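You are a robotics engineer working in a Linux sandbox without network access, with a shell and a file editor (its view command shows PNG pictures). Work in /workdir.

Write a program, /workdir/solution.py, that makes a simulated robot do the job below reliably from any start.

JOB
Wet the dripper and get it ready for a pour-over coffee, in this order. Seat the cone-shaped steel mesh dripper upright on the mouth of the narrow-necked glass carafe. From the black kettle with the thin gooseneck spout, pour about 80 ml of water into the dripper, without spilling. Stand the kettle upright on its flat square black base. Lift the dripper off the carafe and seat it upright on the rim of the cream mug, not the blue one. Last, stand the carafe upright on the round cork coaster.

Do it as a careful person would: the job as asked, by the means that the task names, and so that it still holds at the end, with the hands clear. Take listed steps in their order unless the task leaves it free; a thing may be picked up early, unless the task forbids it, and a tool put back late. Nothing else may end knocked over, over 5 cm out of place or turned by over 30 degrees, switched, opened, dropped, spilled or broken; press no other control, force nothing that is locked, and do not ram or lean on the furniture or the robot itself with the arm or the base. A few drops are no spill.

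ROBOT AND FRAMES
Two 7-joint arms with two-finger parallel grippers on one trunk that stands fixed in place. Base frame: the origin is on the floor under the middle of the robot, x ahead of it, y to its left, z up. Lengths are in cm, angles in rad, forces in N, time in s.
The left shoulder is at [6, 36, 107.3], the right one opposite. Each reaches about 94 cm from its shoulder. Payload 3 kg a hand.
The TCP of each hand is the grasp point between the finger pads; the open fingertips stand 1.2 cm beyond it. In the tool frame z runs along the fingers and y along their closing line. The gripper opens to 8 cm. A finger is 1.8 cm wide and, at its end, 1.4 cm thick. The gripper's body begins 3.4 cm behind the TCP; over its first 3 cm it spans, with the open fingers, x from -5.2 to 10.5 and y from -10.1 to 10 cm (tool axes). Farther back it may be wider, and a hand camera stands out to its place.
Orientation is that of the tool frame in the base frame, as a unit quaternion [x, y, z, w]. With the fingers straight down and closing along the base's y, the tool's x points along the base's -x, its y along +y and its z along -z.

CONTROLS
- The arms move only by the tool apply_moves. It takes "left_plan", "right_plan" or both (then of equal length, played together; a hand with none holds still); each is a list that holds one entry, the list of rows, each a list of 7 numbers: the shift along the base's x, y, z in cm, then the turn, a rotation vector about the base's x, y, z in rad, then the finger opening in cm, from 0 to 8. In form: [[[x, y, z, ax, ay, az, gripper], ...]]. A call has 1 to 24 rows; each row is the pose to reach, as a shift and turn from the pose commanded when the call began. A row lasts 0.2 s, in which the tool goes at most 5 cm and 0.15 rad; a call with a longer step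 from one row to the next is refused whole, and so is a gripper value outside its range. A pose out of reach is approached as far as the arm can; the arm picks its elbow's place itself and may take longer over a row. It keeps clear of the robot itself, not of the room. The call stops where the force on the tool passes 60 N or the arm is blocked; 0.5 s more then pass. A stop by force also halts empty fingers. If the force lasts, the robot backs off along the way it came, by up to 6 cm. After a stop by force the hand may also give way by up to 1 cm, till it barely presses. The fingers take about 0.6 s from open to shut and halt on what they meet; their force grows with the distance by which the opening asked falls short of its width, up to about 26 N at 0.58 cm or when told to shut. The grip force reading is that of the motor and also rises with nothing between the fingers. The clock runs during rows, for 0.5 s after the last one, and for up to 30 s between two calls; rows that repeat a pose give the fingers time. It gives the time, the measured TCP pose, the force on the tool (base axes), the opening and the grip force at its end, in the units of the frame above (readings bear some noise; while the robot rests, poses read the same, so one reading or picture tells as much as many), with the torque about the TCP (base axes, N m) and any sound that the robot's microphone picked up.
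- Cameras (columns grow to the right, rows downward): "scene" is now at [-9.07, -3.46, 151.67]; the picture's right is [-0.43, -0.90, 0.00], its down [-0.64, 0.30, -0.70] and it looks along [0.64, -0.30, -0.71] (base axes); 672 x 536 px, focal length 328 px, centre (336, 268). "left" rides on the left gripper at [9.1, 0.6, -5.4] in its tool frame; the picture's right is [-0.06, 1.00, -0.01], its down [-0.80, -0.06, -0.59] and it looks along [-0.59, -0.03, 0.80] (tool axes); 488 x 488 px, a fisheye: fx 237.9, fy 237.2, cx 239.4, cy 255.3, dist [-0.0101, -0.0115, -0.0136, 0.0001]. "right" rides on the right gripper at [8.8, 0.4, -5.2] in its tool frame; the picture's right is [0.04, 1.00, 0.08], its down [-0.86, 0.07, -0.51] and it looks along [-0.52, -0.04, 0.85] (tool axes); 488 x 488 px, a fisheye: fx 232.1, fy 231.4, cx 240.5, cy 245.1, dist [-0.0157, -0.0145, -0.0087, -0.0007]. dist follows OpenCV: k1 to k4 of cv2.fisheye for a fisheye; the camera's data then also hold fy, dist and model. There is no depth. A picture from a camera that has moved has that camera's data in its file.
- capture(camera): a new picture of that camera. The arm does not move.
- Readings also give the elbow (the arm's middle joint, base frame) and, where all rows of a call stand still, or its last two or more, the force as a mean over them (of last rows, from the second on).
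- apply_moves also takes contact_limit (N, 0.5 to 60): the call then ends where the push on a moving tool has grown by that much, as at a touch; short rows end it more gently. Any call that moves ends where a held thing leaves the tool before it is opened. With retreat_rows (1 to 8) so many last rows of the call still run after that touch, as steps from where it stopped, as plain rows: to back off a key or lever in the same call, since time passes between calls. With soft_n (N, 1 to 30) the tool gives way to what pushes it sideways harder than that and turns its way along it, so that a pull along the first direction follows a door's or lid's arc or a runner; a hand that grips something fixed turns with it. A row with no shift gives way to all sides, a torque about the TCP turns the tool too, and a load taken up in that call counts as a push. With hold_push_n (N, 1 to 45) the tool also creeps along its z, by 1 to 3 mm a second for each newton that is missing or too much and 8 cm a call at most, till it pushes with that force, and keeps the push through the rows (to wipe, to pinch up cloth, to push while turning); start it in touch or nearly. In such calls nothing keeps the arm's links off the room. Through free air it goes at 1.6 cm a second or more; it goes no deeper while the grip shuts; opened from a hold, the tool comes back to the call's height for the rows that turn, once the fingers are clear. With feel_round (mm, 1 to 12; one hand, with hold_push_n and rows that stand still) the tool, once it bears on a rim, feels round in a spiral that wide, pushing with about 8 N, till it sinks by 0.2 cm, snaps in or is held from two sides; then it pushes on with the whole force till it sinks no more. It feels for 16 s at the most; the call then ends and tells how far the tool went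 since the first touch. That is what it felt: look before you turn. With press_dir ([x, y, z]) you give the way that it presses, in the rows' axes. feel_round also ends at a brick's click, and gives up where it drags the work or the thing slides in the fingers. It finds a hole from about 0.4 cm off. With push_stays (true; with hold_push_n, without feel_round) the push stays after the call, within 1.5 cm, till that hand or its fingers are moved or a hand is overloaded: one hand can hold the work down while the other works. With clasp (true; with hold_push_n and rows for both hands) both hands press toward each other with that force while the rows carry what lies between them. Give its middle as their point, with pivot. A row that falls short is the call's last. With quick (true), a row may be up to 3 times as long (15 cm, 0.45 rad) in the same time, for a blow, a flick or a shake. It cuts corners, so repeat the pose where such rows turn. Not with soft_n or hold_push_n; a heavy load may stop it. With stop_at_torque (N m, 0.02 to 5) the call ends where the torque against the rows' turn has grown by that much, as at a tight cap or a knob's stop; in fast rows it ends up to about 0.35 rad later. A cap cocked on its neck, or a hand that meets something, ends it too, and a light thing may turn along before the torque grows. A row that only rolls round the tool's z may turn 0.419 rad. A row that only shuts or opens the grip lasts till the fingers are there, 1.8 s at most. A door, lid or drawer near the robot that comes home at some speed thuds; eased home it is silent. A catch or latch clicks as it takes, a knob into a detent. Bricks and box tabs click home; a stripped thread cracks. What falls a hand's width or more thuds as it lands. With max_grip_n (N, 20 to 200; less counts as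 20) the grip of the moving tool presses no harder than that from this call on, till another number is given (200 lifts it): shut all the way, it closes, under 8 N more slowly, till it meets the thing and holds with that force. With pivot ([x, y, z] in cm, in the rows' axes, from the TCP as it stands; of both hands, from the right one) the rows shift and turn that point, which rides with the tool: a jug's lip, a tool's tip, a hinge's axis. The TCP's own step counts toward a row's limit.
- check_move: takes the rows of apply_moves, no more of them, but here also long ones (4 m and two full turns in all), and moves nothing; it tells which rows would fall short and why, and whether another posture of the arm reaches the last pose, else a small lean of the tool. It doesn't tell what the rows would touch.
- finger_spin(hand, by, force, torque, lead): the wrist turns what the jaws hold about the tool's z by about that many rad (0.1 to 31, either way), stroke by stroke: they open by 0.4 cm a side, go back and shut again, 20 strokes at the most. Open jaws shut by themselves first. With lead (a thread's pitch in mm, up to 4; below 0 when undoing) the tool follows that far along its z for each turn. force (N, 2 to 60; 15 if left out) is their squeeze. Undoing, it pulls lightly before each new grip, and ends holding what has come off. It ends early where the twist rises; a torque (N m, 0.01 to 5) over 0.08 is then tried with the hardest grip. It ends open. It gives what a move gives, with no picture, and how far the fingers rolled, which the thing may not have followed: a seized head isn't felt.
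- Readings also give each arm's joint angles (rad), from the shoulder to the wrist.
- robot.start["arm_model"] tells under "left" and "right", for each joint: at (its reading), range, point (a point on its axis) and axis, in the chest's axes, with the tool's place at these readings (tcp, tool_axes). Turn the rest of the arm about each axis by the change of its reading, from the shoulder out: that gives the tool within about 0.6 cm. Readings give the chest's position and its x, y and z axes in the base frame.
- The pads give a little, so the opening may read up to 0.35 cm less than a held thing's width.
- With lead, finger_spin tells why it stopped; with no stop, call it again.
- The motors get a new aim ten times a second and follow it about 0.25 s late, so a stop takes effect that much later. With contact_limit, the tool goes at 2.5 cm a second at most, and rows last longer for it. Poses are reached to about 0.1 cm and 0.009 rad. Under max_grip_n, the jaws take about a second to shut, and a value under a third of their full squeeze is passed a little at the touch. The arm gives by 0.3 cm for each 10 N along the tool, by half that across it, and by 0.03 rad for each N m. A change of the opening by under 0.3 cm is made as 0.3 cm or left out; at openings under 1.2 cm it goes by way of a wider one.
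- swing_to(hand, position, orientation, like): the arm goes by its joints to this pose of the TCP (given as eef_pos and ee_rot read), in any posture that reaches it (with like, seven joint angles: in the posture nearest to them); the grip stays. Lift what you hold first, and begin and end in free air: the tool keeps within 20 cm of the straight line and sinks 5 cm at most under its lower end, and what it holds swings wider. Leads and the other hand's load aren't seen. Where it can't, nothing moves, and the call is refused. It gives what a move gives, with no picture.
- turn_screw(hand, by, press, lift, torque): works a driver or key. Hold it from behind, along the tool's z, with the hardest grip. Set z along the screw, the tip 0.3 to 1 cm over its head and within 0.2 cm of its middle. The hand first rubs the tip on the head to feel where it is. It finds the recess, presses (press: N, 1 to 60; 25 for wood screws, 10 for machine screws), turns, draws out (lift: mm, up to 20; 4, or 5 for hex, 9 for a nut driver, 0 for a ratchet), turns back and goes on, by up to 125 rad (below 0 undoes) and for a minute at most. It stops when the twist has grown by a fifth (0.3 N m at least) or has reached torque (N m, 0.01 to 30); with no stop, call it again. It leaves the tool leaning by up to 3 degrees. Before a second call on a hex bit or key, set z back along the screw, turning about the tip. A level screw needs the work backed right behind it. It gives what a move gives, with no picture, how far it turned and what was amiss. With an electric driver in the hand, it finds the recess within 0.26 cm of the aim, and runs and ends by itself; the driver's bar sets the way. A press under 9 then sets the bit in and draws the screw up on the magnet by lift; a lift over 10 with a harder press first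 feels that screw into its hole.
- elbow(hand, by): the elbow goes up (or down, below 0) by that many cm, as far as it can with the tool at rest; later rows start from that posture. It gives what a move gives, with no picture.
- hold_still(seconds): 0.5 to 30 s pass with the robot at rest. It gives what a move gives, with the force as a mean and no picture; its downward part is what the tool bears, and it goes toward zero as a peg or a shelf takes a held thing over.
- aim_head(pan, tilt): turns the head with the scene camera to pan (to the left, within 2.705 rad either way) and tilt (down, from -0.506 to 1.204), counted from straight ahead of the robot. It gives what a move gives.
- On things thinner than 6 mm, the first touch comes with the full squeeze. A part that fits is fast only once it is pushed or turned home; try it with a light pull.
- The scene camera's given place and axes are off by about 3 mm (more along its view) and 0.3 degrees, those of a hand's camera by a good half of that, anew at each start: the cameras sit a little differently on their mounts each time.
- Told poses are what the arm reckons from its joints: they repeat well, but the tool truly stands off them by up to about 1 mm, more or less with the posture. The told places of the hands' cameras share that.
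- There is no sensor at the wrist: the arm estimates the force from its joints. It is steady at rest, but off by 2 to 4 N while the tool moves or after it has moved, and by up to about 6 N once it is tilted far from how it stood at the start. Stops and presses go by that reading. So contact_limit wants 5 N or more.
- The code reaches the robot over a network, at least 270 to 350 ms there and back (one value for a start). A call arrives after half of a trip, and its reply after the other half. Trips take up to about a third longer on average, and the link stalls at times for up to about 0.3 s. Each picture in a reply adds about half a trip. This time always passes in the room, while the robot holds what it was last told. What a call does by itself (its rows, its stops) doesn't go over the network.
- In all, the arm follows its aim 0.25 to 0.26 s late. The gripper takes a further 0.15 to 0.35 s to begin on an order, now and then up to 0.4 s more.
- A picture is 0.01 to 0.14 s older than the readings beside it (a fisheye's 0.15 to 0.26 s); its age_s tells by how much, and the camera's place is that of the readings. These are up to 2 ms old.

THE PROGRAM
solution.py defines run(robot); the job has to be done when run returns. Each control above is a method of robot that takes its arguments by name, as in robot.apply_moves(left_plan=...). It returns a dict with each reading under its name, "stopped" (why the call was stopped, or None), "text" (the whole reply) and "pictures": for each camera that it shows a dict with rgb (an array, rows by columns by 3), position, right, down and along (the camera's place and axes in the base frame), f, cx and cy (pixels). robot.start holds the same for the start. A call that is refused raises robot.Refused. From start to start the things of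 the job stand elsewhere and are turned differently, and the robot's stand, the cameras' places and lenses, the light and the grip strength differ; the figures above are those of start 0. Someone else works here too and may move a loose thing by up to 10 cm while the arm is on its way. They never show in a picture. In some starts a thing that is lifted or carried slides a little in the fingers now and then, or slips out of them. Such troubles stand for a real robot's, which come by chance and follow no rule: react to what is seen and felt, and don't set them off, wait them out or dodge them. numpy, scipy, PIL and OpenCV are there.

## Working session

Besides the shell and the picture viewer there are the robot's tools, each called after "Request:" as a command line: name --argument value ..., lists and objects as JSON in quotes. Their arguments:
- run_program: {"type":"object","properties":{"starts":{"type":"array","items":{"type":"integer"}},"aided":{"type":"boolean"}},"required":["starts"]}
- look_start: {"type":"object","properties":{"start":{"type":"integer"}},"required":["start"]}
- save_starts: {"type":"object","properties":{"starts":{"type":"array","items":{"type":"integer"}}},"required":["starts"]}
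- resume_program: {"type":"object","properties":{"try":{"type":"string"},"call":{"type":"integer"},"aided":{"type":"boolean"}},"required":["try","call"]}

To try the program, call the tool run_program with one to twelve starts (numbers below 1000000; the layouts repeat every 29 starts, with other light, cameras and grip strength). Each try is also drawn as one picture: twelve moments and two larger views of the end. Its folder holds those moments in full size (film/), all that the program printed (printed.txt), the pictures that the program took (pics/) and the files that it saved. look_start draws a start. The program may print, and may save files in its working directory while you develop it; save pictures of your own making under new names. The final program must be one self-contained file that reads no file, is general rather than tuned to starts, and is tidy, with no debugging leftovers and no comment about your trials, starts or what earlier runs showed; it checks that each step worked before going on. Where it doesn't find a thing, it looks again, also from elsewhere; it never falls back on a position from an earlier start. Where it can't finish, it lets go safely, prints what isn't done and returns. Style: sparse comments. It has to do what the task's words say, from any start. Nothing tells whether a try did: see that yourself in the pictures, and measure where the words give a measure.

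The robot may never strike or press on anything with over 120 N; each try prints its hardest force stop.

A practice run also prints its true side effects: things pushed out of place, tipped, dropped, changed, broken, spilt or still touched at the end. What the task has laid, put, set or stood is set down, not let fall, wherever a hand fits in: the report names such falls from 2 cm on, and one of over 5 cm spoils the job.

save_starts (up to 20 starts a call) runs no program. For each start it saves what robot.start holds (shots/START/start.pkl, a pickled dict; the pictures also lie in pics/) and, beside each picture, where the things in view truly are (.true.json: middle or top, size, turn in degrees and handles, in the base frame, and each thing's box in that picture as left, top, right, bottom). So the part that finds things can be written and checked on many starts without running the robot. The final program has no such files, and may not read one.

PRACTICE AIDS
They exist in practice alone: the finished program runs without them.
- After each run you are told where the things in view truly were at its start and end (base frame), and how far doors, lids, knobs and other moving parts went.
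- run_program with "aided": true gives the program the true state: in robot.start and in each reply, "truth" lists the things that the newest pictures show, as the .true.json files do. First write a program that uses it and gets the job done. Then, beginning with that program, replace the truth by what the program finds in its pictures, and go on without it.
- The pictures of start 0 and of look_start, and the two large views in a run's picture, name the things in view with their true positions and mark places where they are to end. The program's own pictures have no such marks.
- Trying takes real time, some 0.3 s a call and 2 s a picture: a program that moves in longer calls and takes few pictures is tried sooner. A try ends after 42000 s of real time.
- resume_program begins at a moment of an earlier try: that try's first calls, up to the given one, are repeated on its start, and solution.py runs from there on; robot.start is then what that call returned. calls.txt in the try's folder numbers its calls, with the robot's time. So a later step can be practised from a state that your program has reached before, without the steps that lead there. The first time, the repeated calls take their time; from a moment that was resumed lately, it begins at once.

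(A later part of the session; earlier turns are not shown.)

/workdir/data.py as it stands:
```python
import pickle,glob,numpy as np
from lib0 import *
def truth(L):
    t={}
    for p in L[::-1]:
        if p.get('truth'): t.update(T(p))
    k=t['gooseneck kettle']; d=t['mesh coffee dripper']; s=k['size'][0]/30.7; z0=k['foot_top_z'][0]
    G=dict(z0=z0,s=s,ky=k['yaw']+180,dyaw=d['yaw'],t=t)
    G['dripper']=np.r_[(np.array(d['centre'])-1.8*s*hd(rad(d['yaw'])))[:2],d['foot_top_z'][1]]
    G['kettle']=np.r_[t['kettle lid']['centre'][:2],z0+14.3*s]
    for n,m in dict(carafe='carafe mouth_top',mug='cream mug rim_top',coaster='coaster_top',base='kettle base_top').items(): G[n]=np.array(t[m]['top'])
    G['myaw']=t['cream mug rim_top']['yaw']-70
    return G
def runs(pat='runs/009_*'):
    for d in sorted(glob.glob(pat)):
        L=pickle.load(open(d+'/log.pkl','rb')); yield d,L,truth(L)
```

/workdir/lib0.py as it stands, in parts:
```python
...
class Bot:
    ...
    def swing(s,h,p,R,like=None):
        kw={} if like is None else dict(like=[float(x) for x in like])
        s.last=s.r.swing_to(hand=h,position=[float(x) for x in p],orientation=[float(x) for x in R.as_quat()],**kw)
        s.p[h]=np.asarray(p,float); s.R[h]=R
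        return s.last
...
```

View /workdir/pics/m.png

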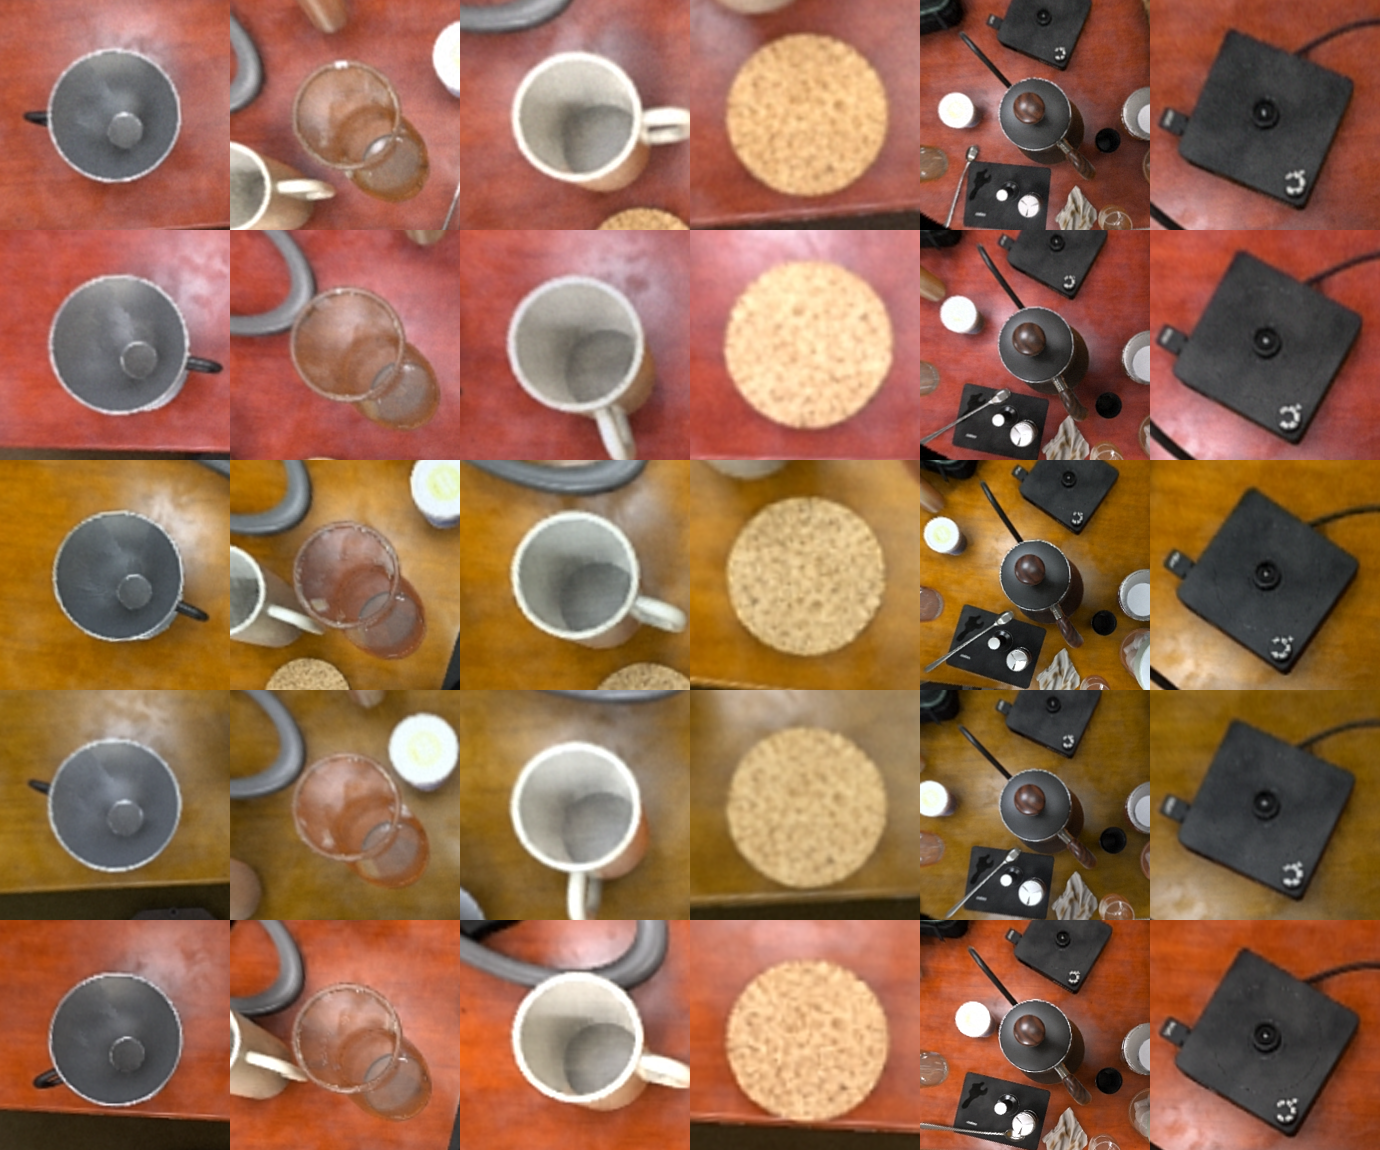

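```bash
cd /workdir; cat > p1_vision.py <<'E'
"""Wets a pour-over dripper: dripper onto carafe, pour, kettle onto base, dripper onto mug, carafe onto coaster."""
from collections import namedtuple

import cv2
import numpy as np
from scipy import ndimage
from scipy.optimize import least_squares
from scipy.spatial.transform import Rotation as Rot

rad = np.radians
UP = np.array([0.0, 0.0, 1.0])

# The ring by which a round thing is known: rough radius and height (cm), and how its edge looks.
Shape = namedtuple("Shape", "radius height edge")
SHAPES = {
    "dripper": Shape(5.25, 7.05, "line"),
    "carafe": Shape(3.2, 17.0, "line"),
    "mug": Shape(3.7, 9.45, "band"),
    "coaster": Shape(5.0, 0.6, "step"),
    "kettle": Shape(4.95, 14.0, "line"),
}
BASE_HALF, BASE_HEIGHT = 8.05, 2.5
WORK_AREA = (18.0, 102.0, -92.0, 36.0)


# ---------------------------------------------------------------- geometry

def unit(v):
    return v / (np.linalg.norm(v, axis=-1, keepdims=True) + 1e-12)


def heading(angle):
    return np.stack([np.cos(angle), np.sin(angle), np.zeros_like(angle, float)], -1)


def bearing(v):
    return np.arctan2(v[1], v[0])


def wrap(angle):
    return (angle + np.pi) % (2 * np.pi) - np.pi


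def turns(n):
    return np.arange(n) * 2 * np.pi / n


def apart(a, b):
    return np.linalg.norm((np.asarray(a) - b)[..., :2], axis=-1)


def at_height(p, z):
    return np.array([p[0], p[1], z], float)


def around(p, reach):
    return p[0] - reach, p[0] + reach, p[1] - reach, p[1] + reach


def level_grid(area, z, step):
    x, y = np.meshgrid(np.arange(area[0], area[1], step), np.arange(area[2], area[3], step), indexing="ij")
    return np.stack([x, y, np.full_like(x, z)], -1).astype(np.float32)


def circle(centre, radius, lean=None, n=72):
    out, along = heading(turns(n)), heading(turns(n) + np.pi / 2)
    if lean is not None:
        out, along = lean.apply(out), lean.apply(along)
    return centre + radius * out, along


# ---------------------------------------------------------------- pictures

class View:
    """A hand camera's picture, with the hand itself masked out."""

    def __init__(self, picture, tcp, rot, opening):
        self.cam = picture
        self.tcp, self.rot = tcp, rot
        self.eye = np.asarray(picture["position"], np.float32)
        self.axes = np.array([picture["right"], picture["down"], picture["along"]], np.float32)
        self.rgb = cv2.GaussianBlur(np.asarray(picture["rgb"], np.float32), (0, 0), 0.6)
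        self.clear = self._clear_pixels(opening)

    def _distortion(self, theta):
        t, k = np.minimum(theta, 1.25) ** 2, [float(c) for c in self.cam["dist"]]
        return 1 + t * (k[0] + t * (k[1] + t * (k[2] + t * k[3])))

    def _clear_pixels(self, opening):
        v, u = np.indices(self.rgb.shape[:2], np.float32)
        x, y = (u - self.cam["cx"]) / self.cam["f"], (v - self.cam["cy"]) / self.cam["fy"]
        r = theta = np.hypot(x, y) + 1e-6
        for _ in range(5):
            theta = r / self._distortion(theta)
        rays = np.stack([x / r * np.sin(theta), y / r * np.sin(theta), np.cos(theta)], -1)
        rays = rays @ self.axes @ self.rot.as_matrix() + 1e-9
        eye = self.rot.inv().apply(self.eye - self.tcp)
        boxes = [((-3, -10.5, -10), (2.4, 10.5, -3.2))]
        for side in (-1, 1):
            inner = side * (opening / 2 - 0.2)
            boxes.append(((-1.2, inner, -1), (1.2, inner + side * 1.9, 1.5)))
            boxes.append(((-1.3, inner + side * 0.7, -3.5), (1.3, inner + side * 3, -0.8)))
        clear = r * self.cam["f"] < 0.47 * self.rgb.shape[0]
        for a, b in boxes:
            ta, tb = (a - eye) / rays, (b - eye) / rays
            clear &= np.maximum(np.minimum(ta, tb).max(-1), 0) > np.maximum(ta, tb).min(-1)
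        return clear.astype(np.float32)

    def project(self, points):
        q = (points - self.eye) @ self.axes.T
        r = np.hypot(q[..., 0], q[..., 1]) + 1e-6
        theta = np.arctan2(r, q[..., 2])
        s = theta * self._distortion(theta) / r
        return np.stack([self.cam["cx"] + self.cam["f"] * s * q[..., 0],
                         self.cam["cy"] + self.cam["fy"] * s * q[..., 1]], -1)

    def pixels(self, uv):
        """Colours at these pixels, and which of them show the room."""
        lead = uv.shape[:-1]
        grid = np.ascontiguousarray(uv.reshape(lead[0], -1, 2), np.float32)
        return (cv2.remap(self.rgb, grid, None, cv2.INTER_LINEAR).reshape(*lead, 3),
                cv2.remap(self.clear, grid, None, cv2.INTER_NEAREST).reshape(lead) > 0)

    def look(self, points):
        return self.pixels(self.project(points))


def colours(views, points):
    found = [rgb[seen] for rgb, seen in (view.look(points) for view in views)]
    found = np.concatenate(found)
    return found if len(found) else np.full((1, 3), np.nan)


def saturation(rgb):
    return np.ptp(rgb, axis=-1) / (rgb.max(-1) + 15)


def blur(image, sigma):
    return cv2.GaussianBlur(image, (0, 0), sigma)


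def table_height(views, low=55.0, high=95.0):
    """The level at which the pictures agree best."""
    def agreement(z, step):
        grid = level_grid((25, 80, -70, 25), z, step)
        total = squares = 0
        for view in views:
            rgb, seen = view.look(grid)
            grey = rgb.mean(-1)
            detail = blur(grey, 0.7) - blur(grey, 3)
            detail = seen * detail / np.sqrt(blur(detail ** 2, 4) + 1)
            total, squares = total + detail, squares + detail ** 2
        return (total ** 2 - squares).sum() / squares.sum()

    z = max(np.arange(low, high, 1.0), key=lambda z: agreement(z, 0.6))
    return max(np.arange(z - 1.4, z + 1.1, 0.2), key=lambda z: agreement(z, 0.3))


def edge_field(views, grid):
    """Edge directions (as doubled angles) of the pictures laid onto a level grid, and their cover."""
    field = np.zeros((3, *grid.shape[:2]), np.float32)
    for view in views:
        rgb, seen = view.look(grid)
        root = np.sqrt(rgb + 10)
        gx, gy = cv2.Sobel(root, -1, 0, 1), cv2.Sobel(root, -1, 1, 0)
        xx, yy, xy = (blur(np.einsum("ijk,ijk->ij", a, b), 0.7) for a, b in ((gx, gx), (gy, gy), (gx, gy)))
        steep = (view.eye[2] - grid[..., 2]) / np.linalg.norm(grid - view.eye, axis=-1)
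        weight = seen * np.clip((steep - 0.45) / 0.4, 0, 1)
        gain = weight / (xx + yy + 3.0)
        field += [(xx - yy) * gain, 2 * xy * gain, weight]
    return field


def outline_match(field, points, normals, step):
    half = int(np.abs(points[:, :2]).max() / step) + 3
    cell = points[:, :2] / step + half
    low, part = np.floor(cell).astype(int), cell % 1
    kernels = np.zeros((3, 2 * half + 1, 2 * half + 1), np.float32)
    for kernel, value in zip(kernels, (np.cos(2 * normals), np.sin(2 * normals), 1.0)):
        for i, j in np.ndindex(2, 2):
            share = np.abs((1 - i - part[:, 0]) * (1 - j - part[:, 1])) / len(points)
            np.add.at(kernel, (low[:, 0] + i, low[:, 1] + j), share * value)
    a, b, cover = (cv2.filter2D(f, -1, k, borderType=cv2.BORDER_CONSTANT) for f, k in zip(field, kernels))
    return (a + b) / (np.maximum(cover, 0.7) + 0.15)


def outline_search(views, area, heights, outlines, count, step=0.25):
    """The best places for level outlines, given as {label: (points, normal angles)}."""
    peaks = []
    for z in heights:
        grid = level_grid(area, z, step)
        field = edge_field(views, grid)
        for label, (points, normals) in outlines.items():
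            score = outline_match(field, points, normals, step)
            top = (score >= cv2.dilate(score, np.ones((9, 9)))) & (score > 0.25)
            peaks += [(s, p.astype(float), label) for s, p in zip(score[top], grid[top])]
    best = []
    for peak in sorted(peaks, key=lambda peak: -peak[0]):
        if len(best) < count and all(apart(peak[1], other[1]) > 1.5 for other in best):
            best.append(peak)
    return best


def trace(view, points, tangents, edge, reach):
    """Finds the edge across each point of a curve: its pixel, the curve's normal, its contrast, whether seen."""
    uv = view.project(points)
    along = view.project(points + 0.05 * tangents) - uv
    along = unit(along)
    across = along[:, ::-1] * [1, -1]
    per_cm = view.cam["f"] / np.linalg.norm(points - view.eye, axis=1).mean()
    gap = {"step": 2, "line": max(3, round(0.45 * per_cm)), "band": max(4, round(0.8 * per_cm))}[edge]
    offsets = np.arange(-int(2 * reach) - gap - 1, int(2 * reach) + gap + 2) / 2
    line = uv[:, None] + offsets[:, None] * across[:, None]
    strips = [view.pixels(line + k * along[:, None]) for k in (-1.2, 0, 1.2)]
    root = np.sqrt(sum(rgb for rgb, _ in strips) / 3 + 10)
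    if edge == "step":
        response = np.linalg.norm(root[:, 2 * gap:] - root[:, :-2 * gap], axis=-1)
    else:
        grey = root.mean(-1)
        a, b = grey[:, 2 * gap:], grey[:, :-2 * gap]
        response = 2 * grey[:, gap:-gap] - a - b - 0.7 * np.abs(a - b)
    offsets = offsets[gap:-gap]
    k = 1 + (response * np.exp(-0.5 * (offsets / reach) ** 2))[:, 1:-1].argmax(1)
    before, peak, after = (response[np.arange(len(k)), k + d] for d in (-1, 0, 1))
    shift = np.clip((after - before) / np.maximum(2 * (2 * peak - before - after), 1e-6), -1, 1) / 2
    return uv + (offsets[k] + shift)[:, None] * across, across, peak, strips[1][1].all(1)


def fit_curves(views, curves, start, slack, reaches=(4, 2.5, 1.5)):
    """Fits curves(params, view) -> [(points, tangents, edge)] to the pictures; gives params and the share that fits."""
    start = params = np.array(start, float)
    for reach in reaches:
        found = [[trace(view, *curve, reach) for curve in curves(params, view)] for view in views]
        pixel, across, contrast, seen = (np.concatenate([f[k] for fs in found for f in fs]) for k in range(4))
        weight = seen * np.clip(contrast / 0.8, 0, 1)

        def misses(q):
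            uv = np.concatenate([view.project(curve[0]) for view in views for curve in curves(q, view)])
            return ((uv - pixel) * across).sum(1)

        params = params + least_squares(
            lambda d: np.r_[weight * misses(params + d), (params + d - start) / slack],
            np.zeros_like(params), loss="cauchy", f_scale=0.3 * reach, max_nfev=25).x
    good = seen & (contrast > 0.25) & (np.abs(misses(params)) < 0.7 * reaches[-1])
    return params, good.sum() / max(seen.sum(), 0.5 * len(seen))


# ---------------------------------------------------------------- finding things

class Thing:
    def __init__(self, top, radius, quality, yaw=None):
        self.top, self.radius, self.quality, self.yaw = np.array(top, float), radius, quality, yaw


def facing(views, point, count=4):
    """The views that look down on a point most steeply."""
    def steepness(view):
        return -unit(point - view.eye)[2] * view.look(circle(point, 4.0, n=12)[0])[1].mean()
    ranked = sorted(views, key=steepness, reverse=True)[:count]
    return ranked[:2] + [view for view in ranked[2:] if steepness(view) > 0.65]


def fit_ring(views, name, top, radius, known_size=False):
    slack = [3, 3, 0.002, 0.05] if known_size else [3, 3, 3, 1]
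    q, quality = fit_curves(views, lambda q, _: [(*circle(q[:3], q[3]), SHAPES[name].edge)], [*top, radius], slack)
    return Thing(q[:3], q[3], quality)
E
cat > t1.py <<'E'
from data import runs
from p1_vision import *
import time
def mk(p):
    R=Rot.from_quat([0,1,0,0]); return View(p,p['position']-R.apply([8.9,0.4,-5.3]),R,8)
if __name__=='__main__':
  np.set_printoptions(precision=2,suppress=True,linewidth=200)
  for d,L,G in runs():
    t0=time.time()
    V=[mk(p) for p in L]; S=V[:8]
    z0=table_height(S[:4]); print(d,round(z0-G['z0'],2),round(time.time()-t0,1))
    for n,sh in SHAPES.items():
        outl={r:(circle(np.zeros(3),r,n=180)[0],turns(180)) for r in sh.radius*np.arange(.9,1.11,.035)}
        c=outline_search(S,WORK_AREA,z0+(sh.height*np.linspace(.92,1.08,1+int(sh.height/4)) if sh.height>3 else np.array([sh.height])),outl,6)
        k=[i for i,x in enumerate(c) if apart(x[1],G[n])<1]
        if not k: print(n,'MISSING'); continue
        x=c[k[0]]; a=fit_ring(facing(S,x[1]),n,x[1],x[2]); b=fit_ring([v for v in V if v.cam['tag']==n],n,a.top,a.radius)
        print('  %-8s'%n,k[0],'%.2f/%.2f'%(x[0],max([y[0] for y in c if y is not x]+[0])),a.top-G[n],'%.2f %.2f'%(a.radius/G['s'],a.quality),b.top-G[n],'%.2f %.2f'%(b.radius/G['s'],b.quality))
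  print(time.time()-t0)
E
python3 t1.py
```

```text
runs/009_start1 0.4 2.2
  dripper  0 0.83/0.64 [ 0.    0.12 -0.22] 5.66 0.97 [ 0.06  0.12 -0.11] 5.66 1.00
  carafe   2 0.52/0.59 [ 0.08 -0.01 -0.2 ] 3.34 0.75 [ 0.06  0.   -0.08] 3.33 0.80
  mug      0 0.89/0.84 [-0.01 -0.06 -0.16] 3.86 0.98 [-0.02 -0.03 -0.15] 3.88 0.97
  coaster  0 0.90/0.64 [ 0.08 -0.06 -0.08] 5.12 0.98 [ 0.1  -0.04 -0.29] 5.14 1.00
  kettle   1 0.69/0.89 [0.05 0.   0.47] 5.11 0.58 [0.08 0.01 0.47] 5.12 0.88
runs/009_start10 0.8 2.2
  dripper  0 0.86/0.70 [-0.02 -0.36  0.21] 5.68 0.95 [ 0.06 -0.32  0.1 ] 5.69 1.00
  carafe   2 0.58/0.80 [-0.   -0.15  0.23] 3.32 0.82 [ 0.   -0.16  0.24] 3.32 0.81
  mug      0 0.91/0.83 [ 0.03 -0.17  0.17] 3.87 1.00 [ 0.02 -0.1   0.34] 3.88 1.00
  coaster  0 0.90/0.57 [ 0.03 -0.24  0.12] 5.15 0.99 [ 0.08 -0.16 -0.11] 5.15 1.00
  kettle   1 0.76/0.84 [ 0.02 -0.23  0.73] 5.16 0.80 [-0.01 -0.2   0.66] 5.15 0.87
runs/009_start15 0.1 2.2
  dripper  0 0.87/0.69 [ 0.   -0.13 -0.39] 5.69 0.95 [ 0.02 -0.15 -0.37] 5.68 0.99
  carafe   3 0.66/0.81 [ 0.03  0.15 -0.49] 3.32 0.74 [ 0.08  0.06 -0.47] 3.33 0.68
  mug      0 0.91/0.83 [-0.1   0.1  -0.32] 3.90 0.94 [-0.01  0.09 -0.24] 3.89 1.00
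  coaster  0 0.85/0.68 [ 0.02  0.09 -0.32] 5.14 0.94 [ 0.06  0.06 -0.45] 5.14 1.00
  kettle   2 0.78/0.80 [-0.06  0.06  0.15] 5.22 0.74 [0.01 0.04 0.15] 5.15 0.93
runs/009_start2 0.3 2.2
  dripper  0 0.87/0.68 [-0.18 -0.13  0.12] 5.67 0.84 [-0.14 -0.19 -0.05] 5.68 0.97
  carafe   5 0.49/0.66 [-0.19  0.02  0.26] 3.27 0.49 [-0.11 -0.14  0.06] 3.32 0.56
  mug      0 0.88/0.81 [-0.12  0.01 -0.21] 3.86 0.99 [-0.1   0.    0.03] 3.87 0.97
  coaster  0 0.89/0.83 [-0.18  0.08 -0.  ] 5.13 1.00 [-0.15 -0.01 -0.23] 5.13 1.00
  kettle   1 0.76/0.89 [-0.14 -0.05  0.52] 5.14 0.51 [-0.18 -0.06  0.7 ] 5.10 0.82
runs/009_start23 0.2 2.1
  dripper  0 0.85/0.69 [ 0.05  0.07 -0.24] 5.67 0.98 [ 0.04  0.04 -0.23] 5.68 1.00
  carafe   1 0.61/0.81 [ 0.17  0.   -0.19] 3.29 0.74 [ 0.24  0.01 -0.25] 3.32 0.78
  mug      0 0.89/0.85 [ 0.23  0.11 -0.3 ] 3.88 0.97 [ 0.25  0.11 -0.11] 3.87 1.00
  coaster  0 0.89/0.81 [ 0.15  0.05 -0.33] 5.14 1.00 [ 0.17 -0.02 -0.4 ] 5.14 1.00
  kettle   1 0.72/0.81 [0.31 0.03 0.25] 5.17 0.58 [0.27 0.06 0.44] 5.10 0.89
runs/009_start25 0.2 2.2
  dripper  0 0.85/0.71 [-0.22  0.03 -0.22] 5.67 0.98 [-0.22  0.03 -0.2 ] 5.67 0.99
  carafe   1 0.68/0.82 [-0.32  0.01 -0.2 ] 3.31 0.85 [-0.26 -0.06 -0.19] 3.32 0.83
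  mug      0 0.88/0.84 [-0.38 -0.07 -0.23] 3.87 1.00 [-0.33 -0.04 -0.2 ] 3.87 1.00
  coaster  1 0.78/0.80 [-0.35 -0.09 -0.14] 5.12 0.94 [-0.31 -0.1  -0.27] 5.11 0.99
  kettle   0 0.74/0.66 [-0.32 -0.21  0.06] 5.24 0.77 [-0.33 -0.04  0.31] 5.13 0.83
runs/009_start26 0.6 2.2
  dripper  0 0.84/0.62 [-0.    0.06  0.01] 5.66 0.85 [0.04 0.06 0.04] 5.65 1.00
  carafe   1 0.55/0.74 [-0.09 -0.05 -0.09] 3.31 0.74 [-0.09 -0.02 -0.  ] 3.32 0.76
  mug      0 0.92/0.85 [-0.13 -0.04 -0.03] 3.88 1.00 [-0.11 -0.02  0.  ] 3.88 1.00
  coaster  0 0.87/0.85 [-0.12 -0.03  0.07] 5.16 1.00 [-0.09 -0.04 -0.1 ] 5.14 0.99
  kettle   1 0.75/0.86 [-0.02 -0.06  0.43] 5.14 0.79 [-0.05 -0.06  0.53] 5.14 0.97
runs/009_start27 0.0 2.2
  dripper  0 0.84/0.68 [-0.22  0.1  -0.47] 5.69 1.00 [-0.24  0.05 -0.41] 5.67 1.00
  carafe   2 0.63/0.85 [-0.15  0.09 -0.36] 3.32 0.73 [-0.11  0.03 -0.31] 3.31 0.77
  mug      0 0.90/0.85 [-0.14 -0.04 -0.51] 3.88 0.96 [-0.13 -0.05 -0.28] 3.86 0.99
  coaster  0 0.89/0.73 [-0.28 -0.   -0.38] 5.13 0.97 [-0.28 -0.03 -0.43] 5.12 1.00
  kettle   2 0.73/0.86 [-0.12  0.04  0.12] 5.16 0.72 [-0.11  0.03  0.17] 5.13 0.94
runs/009_start4 0.0 2.3
  dripper  0 0.87/0.63 [ 0.33  0.17 -0.41] 5.69 0.97 [ 0.37  0.12 -0.44] 5.68 1.00
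  carafe   5 0.52/0.68 [ 0.2   0.01 -0.51] 3.32 0.56 [ 0.16  0.01 -0.38] 3.32 0.71
  mug      0 0.89/0.84 [ 0.16  0.08 -0.34] 3.88 0.99 [ 0.24  0.08 -0.31] 3.88 1.00
  coaster  0 0.91/0.59 [ 0.17  0.03 -0.3 ] 5.16 1.00 [ 0.24 -0.01 -0.54] 5.16 0.97
  kettle   0 0.76/0.58 [ 0.2  -0.07  0.08] 5.16 0.77 [0.16 0.05 0.27] 5.14 0.92
runs/009_start8 0.2 2.2
  dripper  0 0.83/0.80 [-0.04 -0.1  -0.29] 5.68 0.96 [ 0.01 -0.08 -0.17] 5.67 0.98
  carafe   5 0.58/0.85 [-0.08  0.04 -0.3 ] 3.34 0.83 [-0.1   0.03 -0.24] 3.34 0.76
  mug      0 0.92/0.87 [-0.21  0.02 -0.25] 3.89 1.00 [-0.19 -0.01 -0.13] 3.88 1.00
  coaster  0 0.90/0.76 [-0.15 -0.08 -0.35] 5.14 0.99 [-0.13 -0.09 -0.4 ] 5.13 0.98
  kettle   2 0.74/0.82 [-0.1  -0.03  0.17] 5.14 0.75 [-0.07 -0.05  0.26] 5.14 0.97
5.639669418334961
```

```bash
cd /workdir; python3 - <<'E'
s=open('p1_vision.py').read()
s=s.replace('''    "dripper": Shape(5.25, 7.05, "line"),
    "carafe": Shape(3.2, 17.0, "line"),
    "mug": Shape(3.7, 9.45, "band"),
    "coaster": Shape(5.0, 0.6, "step"),
    "kettle": Shape(4.95, 14.0, "line"),''','''    "dripper": Shape(5.675, 7.25, "line"),
    "carafe": Shape(3.32, 17.45, "line"),
    "mug": Shape(3.875, 9.7, "band"),
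    "coaster": Shape(5.135, 0.5, "step"),
    "kettle": Shape(5.13, 14.7, "line"),''')
open('p1_vision.py','w').write(s)
E
cat > t2.py <<'E'
from t1 import *
np.set_printoptions(precision=2,suppress=True,linewidth=200)
out={n:[] for n in SHAPES}
for d,L,G in runs():
    V=[mk(p) for p in L]; S=V[:8]; z0=table_height(S[:4])-0.3
    tab=np.median(colours(S,level_grid((30,70,-50,25),z0,1.)),0)
    for n,sh in SHAPES.items():
        outl={r:(circle(np.zeros(3),r,n=180)[0],turns(180)) for r in sh.radius*np.arange(.86,1.09,.03)}
        c=outline_search(S,WORK_AREA,z0+sh.height*(np.linspace(.88,1.06,2+int(sh.height/4)) if sh.height>3 else np.ones(1)),outl,16)
        for i,x in enumerate(c):
            F=facing(S,x[1]); a=fit_ring(F,n,x[1],x[2]); true=apart(a.top,G[n])<1
            sz=a.radius/sh.radius; dh=a.top[2]-z0-sz*sh.height
            if not true and (a.quality<.35 or abs(dh)>1.8 or not .83<sz<1.12): continue
            ins=colours(F,np.concatenate([circle(a.top,a.radius*k)[0] for k in(.5,.65,.8)])); m=np.median(ins,0)
            rim=np.median(colours(F,circle(a.top,a.radius)[0]),0)
            ex=''
            if n=='carafe':
                q,ql=fit_curves(F,lambda q,_:[(*circle(q[:3],q[3]),'step')],[*a.top[:2],a.top[2]-16.5*sz,3.8*sz],[.05,.05,.1,.1],(2.5,1.5)); ex='%.2f %.2f %.2f'%(ql,(q[2]-G['z0'])/sz,q[3]/sz)
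            if n=='dripper':
                q,ql=fit_curves(F,lambda q,_:[(*circle(q[:3],q[3]),'line')],[*a.top[:2],a.top[2]-6.5*sz,1.8*sz],[.05,.05,.3,.3],(2.5,1.5)); ex='%.2f %.2f %.2f'%(ql,(q[2]-G['z0'])/sz,q[3]/sz)
            out[n].append((true,'%s %2d %s sc%.2f q%.2f sz%.2f dh%4.1f in%s sat%.2f rel%.2f sd%.2f rim%s %s'%(d[-2:],i,(a.top-G['kettle'])[:2].astype(int) if not true else '',x[0],a.quality,sz,dh,m.astype(int),saturation(m),m.max()/tab.max(),ins.mean(1).std()/m.mean(),rim.astype(int),ex),a.quality))
import pickle; pickle.dump(out,open('/tmp/o.pkl','wb'))
for n,o in out.items():
    print(n,len(o))
    for t,l,q in o:
        if t: print(' T',l)
    for t,l,q in sorted([x for x in o if not x[0]],key=lambda x:-x[2])[:16:2]: print(' F',l)
E
python3 t2.py
```

```text
dripper 30
 T t1  0  sc0.83 q0.97 sz0.96 dh-0.1 in[100 101 103] sat0.03 rel0.72 sd0.18 rim[168 150 152] 0.59 0.81 1.65
 T 10  0  sc0.87 q0.95 sz0.99 dh-0.2 in[ 97  97 100] sat0.03 rel0.64 sd0.16 rim[177 156 157] 0.62 0.84 1.72
 T 15  0  sc0.88 q0.95 sz0.94 dh-0.0 in[82 89 93] sat0.10 rel0.58 sd0.26 rim[166 159 146] 0.53 0.75 1.57
 T t2  0  sc0.87 q0.84 sz0.95 dh 0.3 in[92 89 78] sat0.13 rel0.47 sd0.23 rim[166 132 118] 0.77 1.09 1.76
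 T t2  5  sc0.59 q0.83 sz0.95 dh 0.2 in[92 89 78] sat0.13 rel0.47 sd0.23 rim[166 132 118] 0.77 1.09 1.76
 T 23  0  sc0.86 q0.98 sz0.99 dh-0.1 in[95 91 97] sat0.06 rel0.65 sd0.20 rim[172 152 152] 0.55 0.17 1.78
 T 25  0  sc0.85 q0.98 sz0.97 dh-0.1 in[101 102 101] sat0.01 rel0.56 sd0.21 rim[183 164 150] 0.51 0.61 1.69
 T 26  0  sc0.84 q0.85 sz0.94 dh-0.2 in[88 92 98] sat0.09 rel0.73 sd0.24 rim[153 149 142] 0.57 0.83 1.70
 T 27  0  sc0.85 q1.00 sz0.97 dh-0.1 in[85 85 87] sat0.02 rel0.51 sd0.20 rim[169 144 139] 0.69 0.00 1.78
 T t4  0  sc0.88 q0.97 sz0.97 dh 0.0 in[76 81 81] sat0.05 rel0.56 sd0.20 rim[139 131 121] 0.58 0.69 1.69
 T t8  0  sc0.84 q0.96 sz0.95 dh-0.1 in[93 96 86] sat0.09 rel0.65 sd0.22 rim[168 155 130] 0.63 0.28 1.74
 F 27 10 [14 52] sc0.42 q0.76 sz0.93 dh-0.9 in[71 64 55] sat0.19 rel0.42 sd0.40 rim[90 74 61] 0.38 -0.05 1.59
 F t1  8 [ 7 56] sc0.43 q0.70 sz0.89 dh-0.7 in[85 74 63] sat0.22 rel0.60 sd0.30 rim[93 80 70] 0.23 0.83 1.54
 F 27  5 [  0 -20] sc0.56 q0.66 sz0.85 dh-1.3 in[128 123 123] sat0.04 rel0.75 sd0.42 rim[127 112 109] 0.34 -1.75 2.02
 F 15  2 [-13 -24] sc0.67 q0.60 sz1.02 dh 0.3 in[225 238 249] sat0.09 rel1.54 sd0.06 rim[221 231 235] 0.16 0.83 1.91
 F 25  9 [17 56] sc0.38 q0.60 sz0.91 dh-0.7 in[92 83 75] sat0.16 rel0.51 sd0.43 rim[102  90  75] 0.27 0.10 1.97
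 F 10  1 [  0 -19] sc0.74 q0.55 sz0.86 dh-1.8 in[207 204 208] sat0.02 rel1.32 sd0.25 rim[141 131 128] 0.24 -1.54 1.10
 F t8  1 [-32 -12] sc0.78 q0.53 sz0.89 dh 1.4 in[21 20 16] sat0.14 rel0.14 sd0.56 rim[210 209 181] 0.22 2.25 2.04
 F t1  5 [ 7 56] sc0.45 q0.50 sz0.84 dh-0.5 in[83 75 63] sat0.21 rel0.58 sd0.29 rim[91 77 66] 0.24 1.22 1.61
carafe 32
 T t1  2  sc0.52 q0.75 sz0.96 dh-0.3 in[148  97  63] sat0.52 rel1.04 sd0.46 rim[155 114  94] 0.70 0.62 3.87
 T 10  3  sc0.57 q0.82 sz0.99 dh-0.2 in[147  98  74] sat0.45 rel0.93 sd0.23 rim[157 118 103] 0.75 1.16 4.01
 T 15  3  sc0.66 q0.74 sz0.94 dh-0.1 in[130  83  60] sat0.48 rel0.80 sd0.29 rim[138 108  85] 0.80 0.49 3.98
 T t2  6  sc0.49 q0.48 sz0.93 dh 0.6 in[172 115  76] sat0.51 rel0.87 sd0.27 rim[190 133  97] 0.86 0.77 3.93
 T 23  1  sc0.61 q0.74 sz0.98 dh 0.1 in[156  94  63] sat0.54 rel1.05 sd0.12 rim[161 113  93] 0.87 0.27 3.89
 T 25  2  sc0.69 q0.85 sz0.97 dh 0.0 in[170 102  69] sat0.55 rel0.94 sd0.18 rim[177 124  95] 0.72 0.87 3.87
 T 26  1  sc0.55 q0.74 sz0.94 dh-0.2 in[164 103  63] sat0.56 rel1.22 sd0.38 rim[173 133 103] 0.67 1.10 3.85
 T 27  3  sc0.63 q0.73 sz0.97 dh-0.0 in[158  99  72] sat0.50 rel0.92 sd0.38 rim[167 120  97] 0.71 0.46 3.97
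 T t4  5  sc0.52 q0.56 sz0.97 dh-0.0 in[133  93  77] sat0.38 rel0.92 sd0.37 rim[147 118 104] 0.79 0.62 3.99
 T t8  6  sc0.58 q0.83 sz0.96 dh-0.2 in[159 110  74] sat0.49 rel1.07 sd0.37 rim[169 133  99] 0.75 0.15 3.84
 F 27  0 [-29  -8] sc0.85 q0.69 sz1.07 dh 0.1 in[16 15 14] sat0.06 rel0.09 sd0.67 rim[171 153 150] 0.39 0.76 3.58
 F 23  0 [-30  -9] sc0.79 q0.64 sz1.07 dh-0.1 in[23 21 21] sat0.05 rel0.16 sd0.72 rim[200 168 166] 0.48 0.78 4.09
 F 15  2 [ -5 -11] sc0.73 q0.50 sz1.01 dh-0.6 in[86 88 88] sat0.02 rel0.55 sd0.87 rim[96 99 93] 0.65 0.63 3.83
 F t1  6 [ -1 -15] sc0.41 q0.48 sz0.96 dh-1.2 in[153 122 116] sat0.22 rel1.07 sd0.46 rim[152 127 125] 0.42 -0.22 3.43
 F 27 14 [ -6 -13] sc0.46 q0.47 sz1.00 dh 0.1 in[93 87 82] sat0.09 rel0.54 sd0.69 rim[100  93  88] 0.56 0.48 3.79
 F 15 15 [-5 -5] sc0.40 q0.45 sz1.02 dh-0.8 in[116  89  87] sat0.23 rel0.72 sd0.80 rim[104  86  77] 0.44 -0.03 3.81
 F 27 13 [  0 -12] sc0.47 q0.43 sz0.95 dh 0.3 in[134  67  48] sat0.57 rel0.78 sd0.55 rim[130  70  53] 0.55 1.16 3.82
 F 10  5 [ -4 -15] sc0.54 q0.41 sz1.03 dh-1.1 in[107  99  98] sat0.07 rel0.68 sd0.85 rim[102  93  94] 0.56 1.12 3.55
mug 36
 T t1  0  sc0.90 q0.98 sz0.95 dh-0.1 in[189 181 168] sat0.10 rel1.32 sd0.20 rim[246 238 229] 
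 T 10  0  sc0.92 q1.00 sz0.99 dh-0.3 in[140 134 124] sat0.10 rel0.89 sd0.17 rim[217 206 198] 
 T 15  0  sc0.91 q0.94 sz0.95 dh-0.1 in[138 141 132] sat0.06 rel0.87 sd0.22 rim[222 222 206] 
 T t2  0  sc0.88 q0.99 sz0.94 dh-0.1 in[168 156 126] sat0.23 rel0.85 sd0.21 rim[238 223 192] 
 T 23  0  sc0.89 q0.96 sz0.99 dh-0.2 in[179 162 153] sat0.13 rel1.20 sd0.22 rim[239 224 219] 
 T 25  0  sc0.88 q1.00 sz0.97 dh-0.0 in[166 157 144] sat0.12 rel0.91 sd0.17 rim[236 221 208] 
 T 26  0  sc0.92 q1.00 sz0.95 dh-0.3 in[150 149 143] sat0.05 rel1.12 sd0.21 rim[234 233 223] 
 T 27  0  sc0.91 q0.96 sz0.97 dh-0.1 in[167 159 143] sat0.13 rel0.97 sd0.23 rim[245 235 225] 
 T t4  0  sc0.89 q1.00 sz0.97 dh 0.0 in[145 144 133] sat0.07 rel1.00 sd0.16 rim[199 196 186] 
 T t8  0  sc0.91 q1.00 sz0.96 dh-0.2 in[161 160 129] sat0.18 rel1.08 sd0.17 rim[240 238 203] 
 F t8  1 [11 75] sc0.87 q0.83 sz0.85 dh 0.9 in[166 168 142] sat0.14 rel1.13 sd0.18 rim[171 176 154] 
 F 25  1 [15 77] sc0.85 q0.78 sz0.85 dh 1.0 in[165 160 152] sat0.07 rel0.91 sd0.27 rim[162 162 159] 
 F 15  1 [18 74] sc0.84 q0.74 sz0.84 dh 0.8 in[134 140 137] sat0.04 rel0.87 sd0.21 rim[136 144 148] 
 F t4  1 [19 77] sc0.84 q0.72 sz0.87 dh 0.9 in[133 135 128] sat0.05 rel0.93 sd0.22 rim[134 140 141] 
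 F 10  1 [11 80] sc0.83 q0.66 sz0.88 dh 0.6 in[150 146 141] sat0.05 rel0.95 sd0.19 rim[157 154 153] 
 F 26 12 [11 54] sc0.39 q0.59 sz1.03 dh 1.5 in[39 36 28] sat0.20 rel0.29 sd0.71 rim[91 78 72] 
 F 26  9 [  2 -34] sc0.41 q0.52 sz1.05 dh-1.6 in[51 49 49] sat0.04 rel0.38 sd0.22 rim[65 64 63] 
 F 15  5 [ -2 -16] sc0.62 q0.49 sz0.86 dh-0.2 in[216 227 236] sat0.08 rel1.46 sd0.21 rim[135 140 141] 
coaster 92
 T t1  0  sc0.92 q0.98 sz0.96 dh-0.1 in[240 191 135] sat0.41 rel1.68 sd0.05 rim[193 137 102] 
 T 10  0  sc0.92 q0.99 sz0.99 dh-0.3 in[231 193 152] sat0.32 rel1.46 sd0.08 rim[188 128 105] 
 T 15  0  sc0.86 q0.94 sz0.94 dh 0.0 in[212 182 130] sat0.36 rel1.31 sd0.06 rim[176 139  77] 
 T t2  0  sc0.89 q1.00 sz0.95 dh 0.1 in[226 192 124] sat0.42 rel1.15 sd0.07 rim[207 136  92] 
 T 23  0  sc0.90 q1.00 sz0.99 dh-0.1 in[216 169 117] sat0.43 rel1.45 sd0.06 rim[171 118  79] 
 T 25  0  sc0.79 q0.94 sz0.97 dh 0.1 in[233 189 145] sat0.36 rel1.28 sd0.05 rim[201 151 103] 
 T 26  0  sc0.90 q1.00 sz0.95 dh-0.2 in[216 182 128] sat0.38 rel1.60 sd0.10 rim[171 138  84] 
 T 27  0  sc0.90 q0.98 sz0.97 dh 0.0 in[239 190 140] sat0.39 rel1.39 sd0.05 rim[201 138 100] 
 T t4  0  sc0.91 q1.00 sz0.98 dh 0.1 in[183 154 121] sat0.31 rel1.27 sd0.07 rim[148 109  69] 
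 T t8  0  sc0.91 q0.99 sz0.96 dh-0.1 in[235 198 125] sat0.44 rel1.58 sd0.05 rim[187 143  80] 
 F t1  2 [ 3 46] sc0.57 q0.78 sz1.05 dh 0.9 in[136  80  68] sat0.45 rel0.95 sd0.27 rim[117  85  82] 
 F 15  2 [-13 -21] sc0.67 q0.73 sz1.09 dh-1.0 in[154 157 150] sat0.04 rel0.97 sd0.31 rim[119  92  51] 
 F 25  4 [-16 -22] sc0.56 q0.72 sz0.99 dh-0.3 in[180 169 163] sat0.09 rel0.99 sd0.19 rim[136  97  72] 
 F t1  3 [ 4 48] sc0.55 q0.70 sz0.90 dh 0.4 in[141  70  54] sat0.55 rel0.99 sd0.24 rim[108  74  67] 
 F t8  3 [-17 -26] sc0.68 q0.69 sz1.05 dh-1.0 in[177 173 144] sat0.17 rel1.19 sd0.30 rim[116  83  45] 
 F 25 13 [10 45] sc0.39 q0.69 sz0.99 dh 0.7 in[160 118  69] sat0.52 rel0.88 sd0.23 rim[144 116  92] 
 F 15  6 [11 41] sc0.47 q0.68 sz1.03 dh 1.2 in[148 122  84] sat0.39 rel0.92 sd0.24 rim[127 106  75] 
 F 23  5 [ -8 -26] sc0.52 q0.68 sz1.05 dh-0.3 in[145 131 129] sat0.10 rel0.97 sd0.21 rim[128  97  92] 
kettle 22
 T t1  1  sc0.69 q0.58 sz0.95 dh 0.0 in[88 76 71] sat0.16 rel0.62 sd0.40 rim[99 76 73] 
 T t1  4  sc0.40 q0.58 sz0.95 dh 0.0 in[88 76 71] sat0.16 rel0.62 sd0.40 rim[99 76 73] 
 T 10  1  sc0.75 q0.80 sz0.99 dh-0.3 in[82 73 70] sat0.12 rel0.52 sd0.48 rim[110  94  89] 
 T 15  2  sc0.79 q0.74 sz0.96 dh-0.3 in[65 61 59] sat0.06 rel0.40 sd0.42 rim[100  87  64] 
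 T t2  1  sc0.76 q0.51 sz0.95 dh 0.1 in[96 83 67] sat0.26 rel0.49 sd0.35 rim[138  95  76] 
 T 23  1  sc0.72 q0.59 sz1.00 dh-0.2 in[65 59 55] sat0.13 rel0.44 sd0.41 rim[98 70 63] 
 T 23 12  sc0.38 q0.39 sz0.95 dh 1.0 in[62 56 51] sat0.14 rel0.42 sd0.35 rim[91 68 59] 
 T 25  0  sc0.74 q0.77 sz0.99 dh-0.5 in[83 74 69] sat0.14 rel0.46 sd0.45 rim[115  85  60] 
 T 26  1  sc0.74 q0.79 sz0.95 dh-0.3 in[82 75 74] sat0.09 rel0.61 sd0.38 rim[102  89  81] 
 T 26  9  sc0.37 q0.29 sz0.96 dh 0.5 in[82 76 75] sat0.07 rel0.61 sd0.40 rim[92 77 49] 
 T 27  2  sc0.73 q0.72 sz0.98 dh-0.1 in[69 62 58] sat0.13 rel0.40 sd0.35 rim[100  69  59] 
 T t4  0  sc0.77 q0.77 sz0.98 dh-0.1 in[69 63 60] sat0.11 rel0.48 sd0.43 rim[107  84  65] 
 T t8  2  sc0.74 q0.75 sz0.96 dh-0.1 in[88 80 67] sat0.20 rel0.59 sd0.37 rim[117 107  87] 
 F t8  1 [-17 -23] sc0.79 q0.68 sz0.95 dh 1.3 in[236 245 222] sat0.09 rel1.65 sd0.01 rim[237 241 216] 
 F 27  5 [ -4 -28] sc0.48 q0.47 sz0.92 dh-0.8 in[54 50 48] sat0.09 rel0.32 sd0.29 rim[46 41 39] 
 F t1  8 [-20  61] sc0.35 q0.41 sz0.92 dh-1.5 in[105 101 102] sat0.03 rel0.74 sd0.20 rim[161 111 113] 
 F 23  9 [  1 -29] sc0.42 q0.40 sz0.89 dh 0.5 in[57 50 48] sat0.12 rel0.38 sd0.38 rim[75 65 66] 
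 F t2 14 [  3 -34] sc0.34 q0.38 sz0.95 dh 0.1 in[46 41 33] sat0.21 rel0.23 sd0.42 rim[53 46 36] 
```

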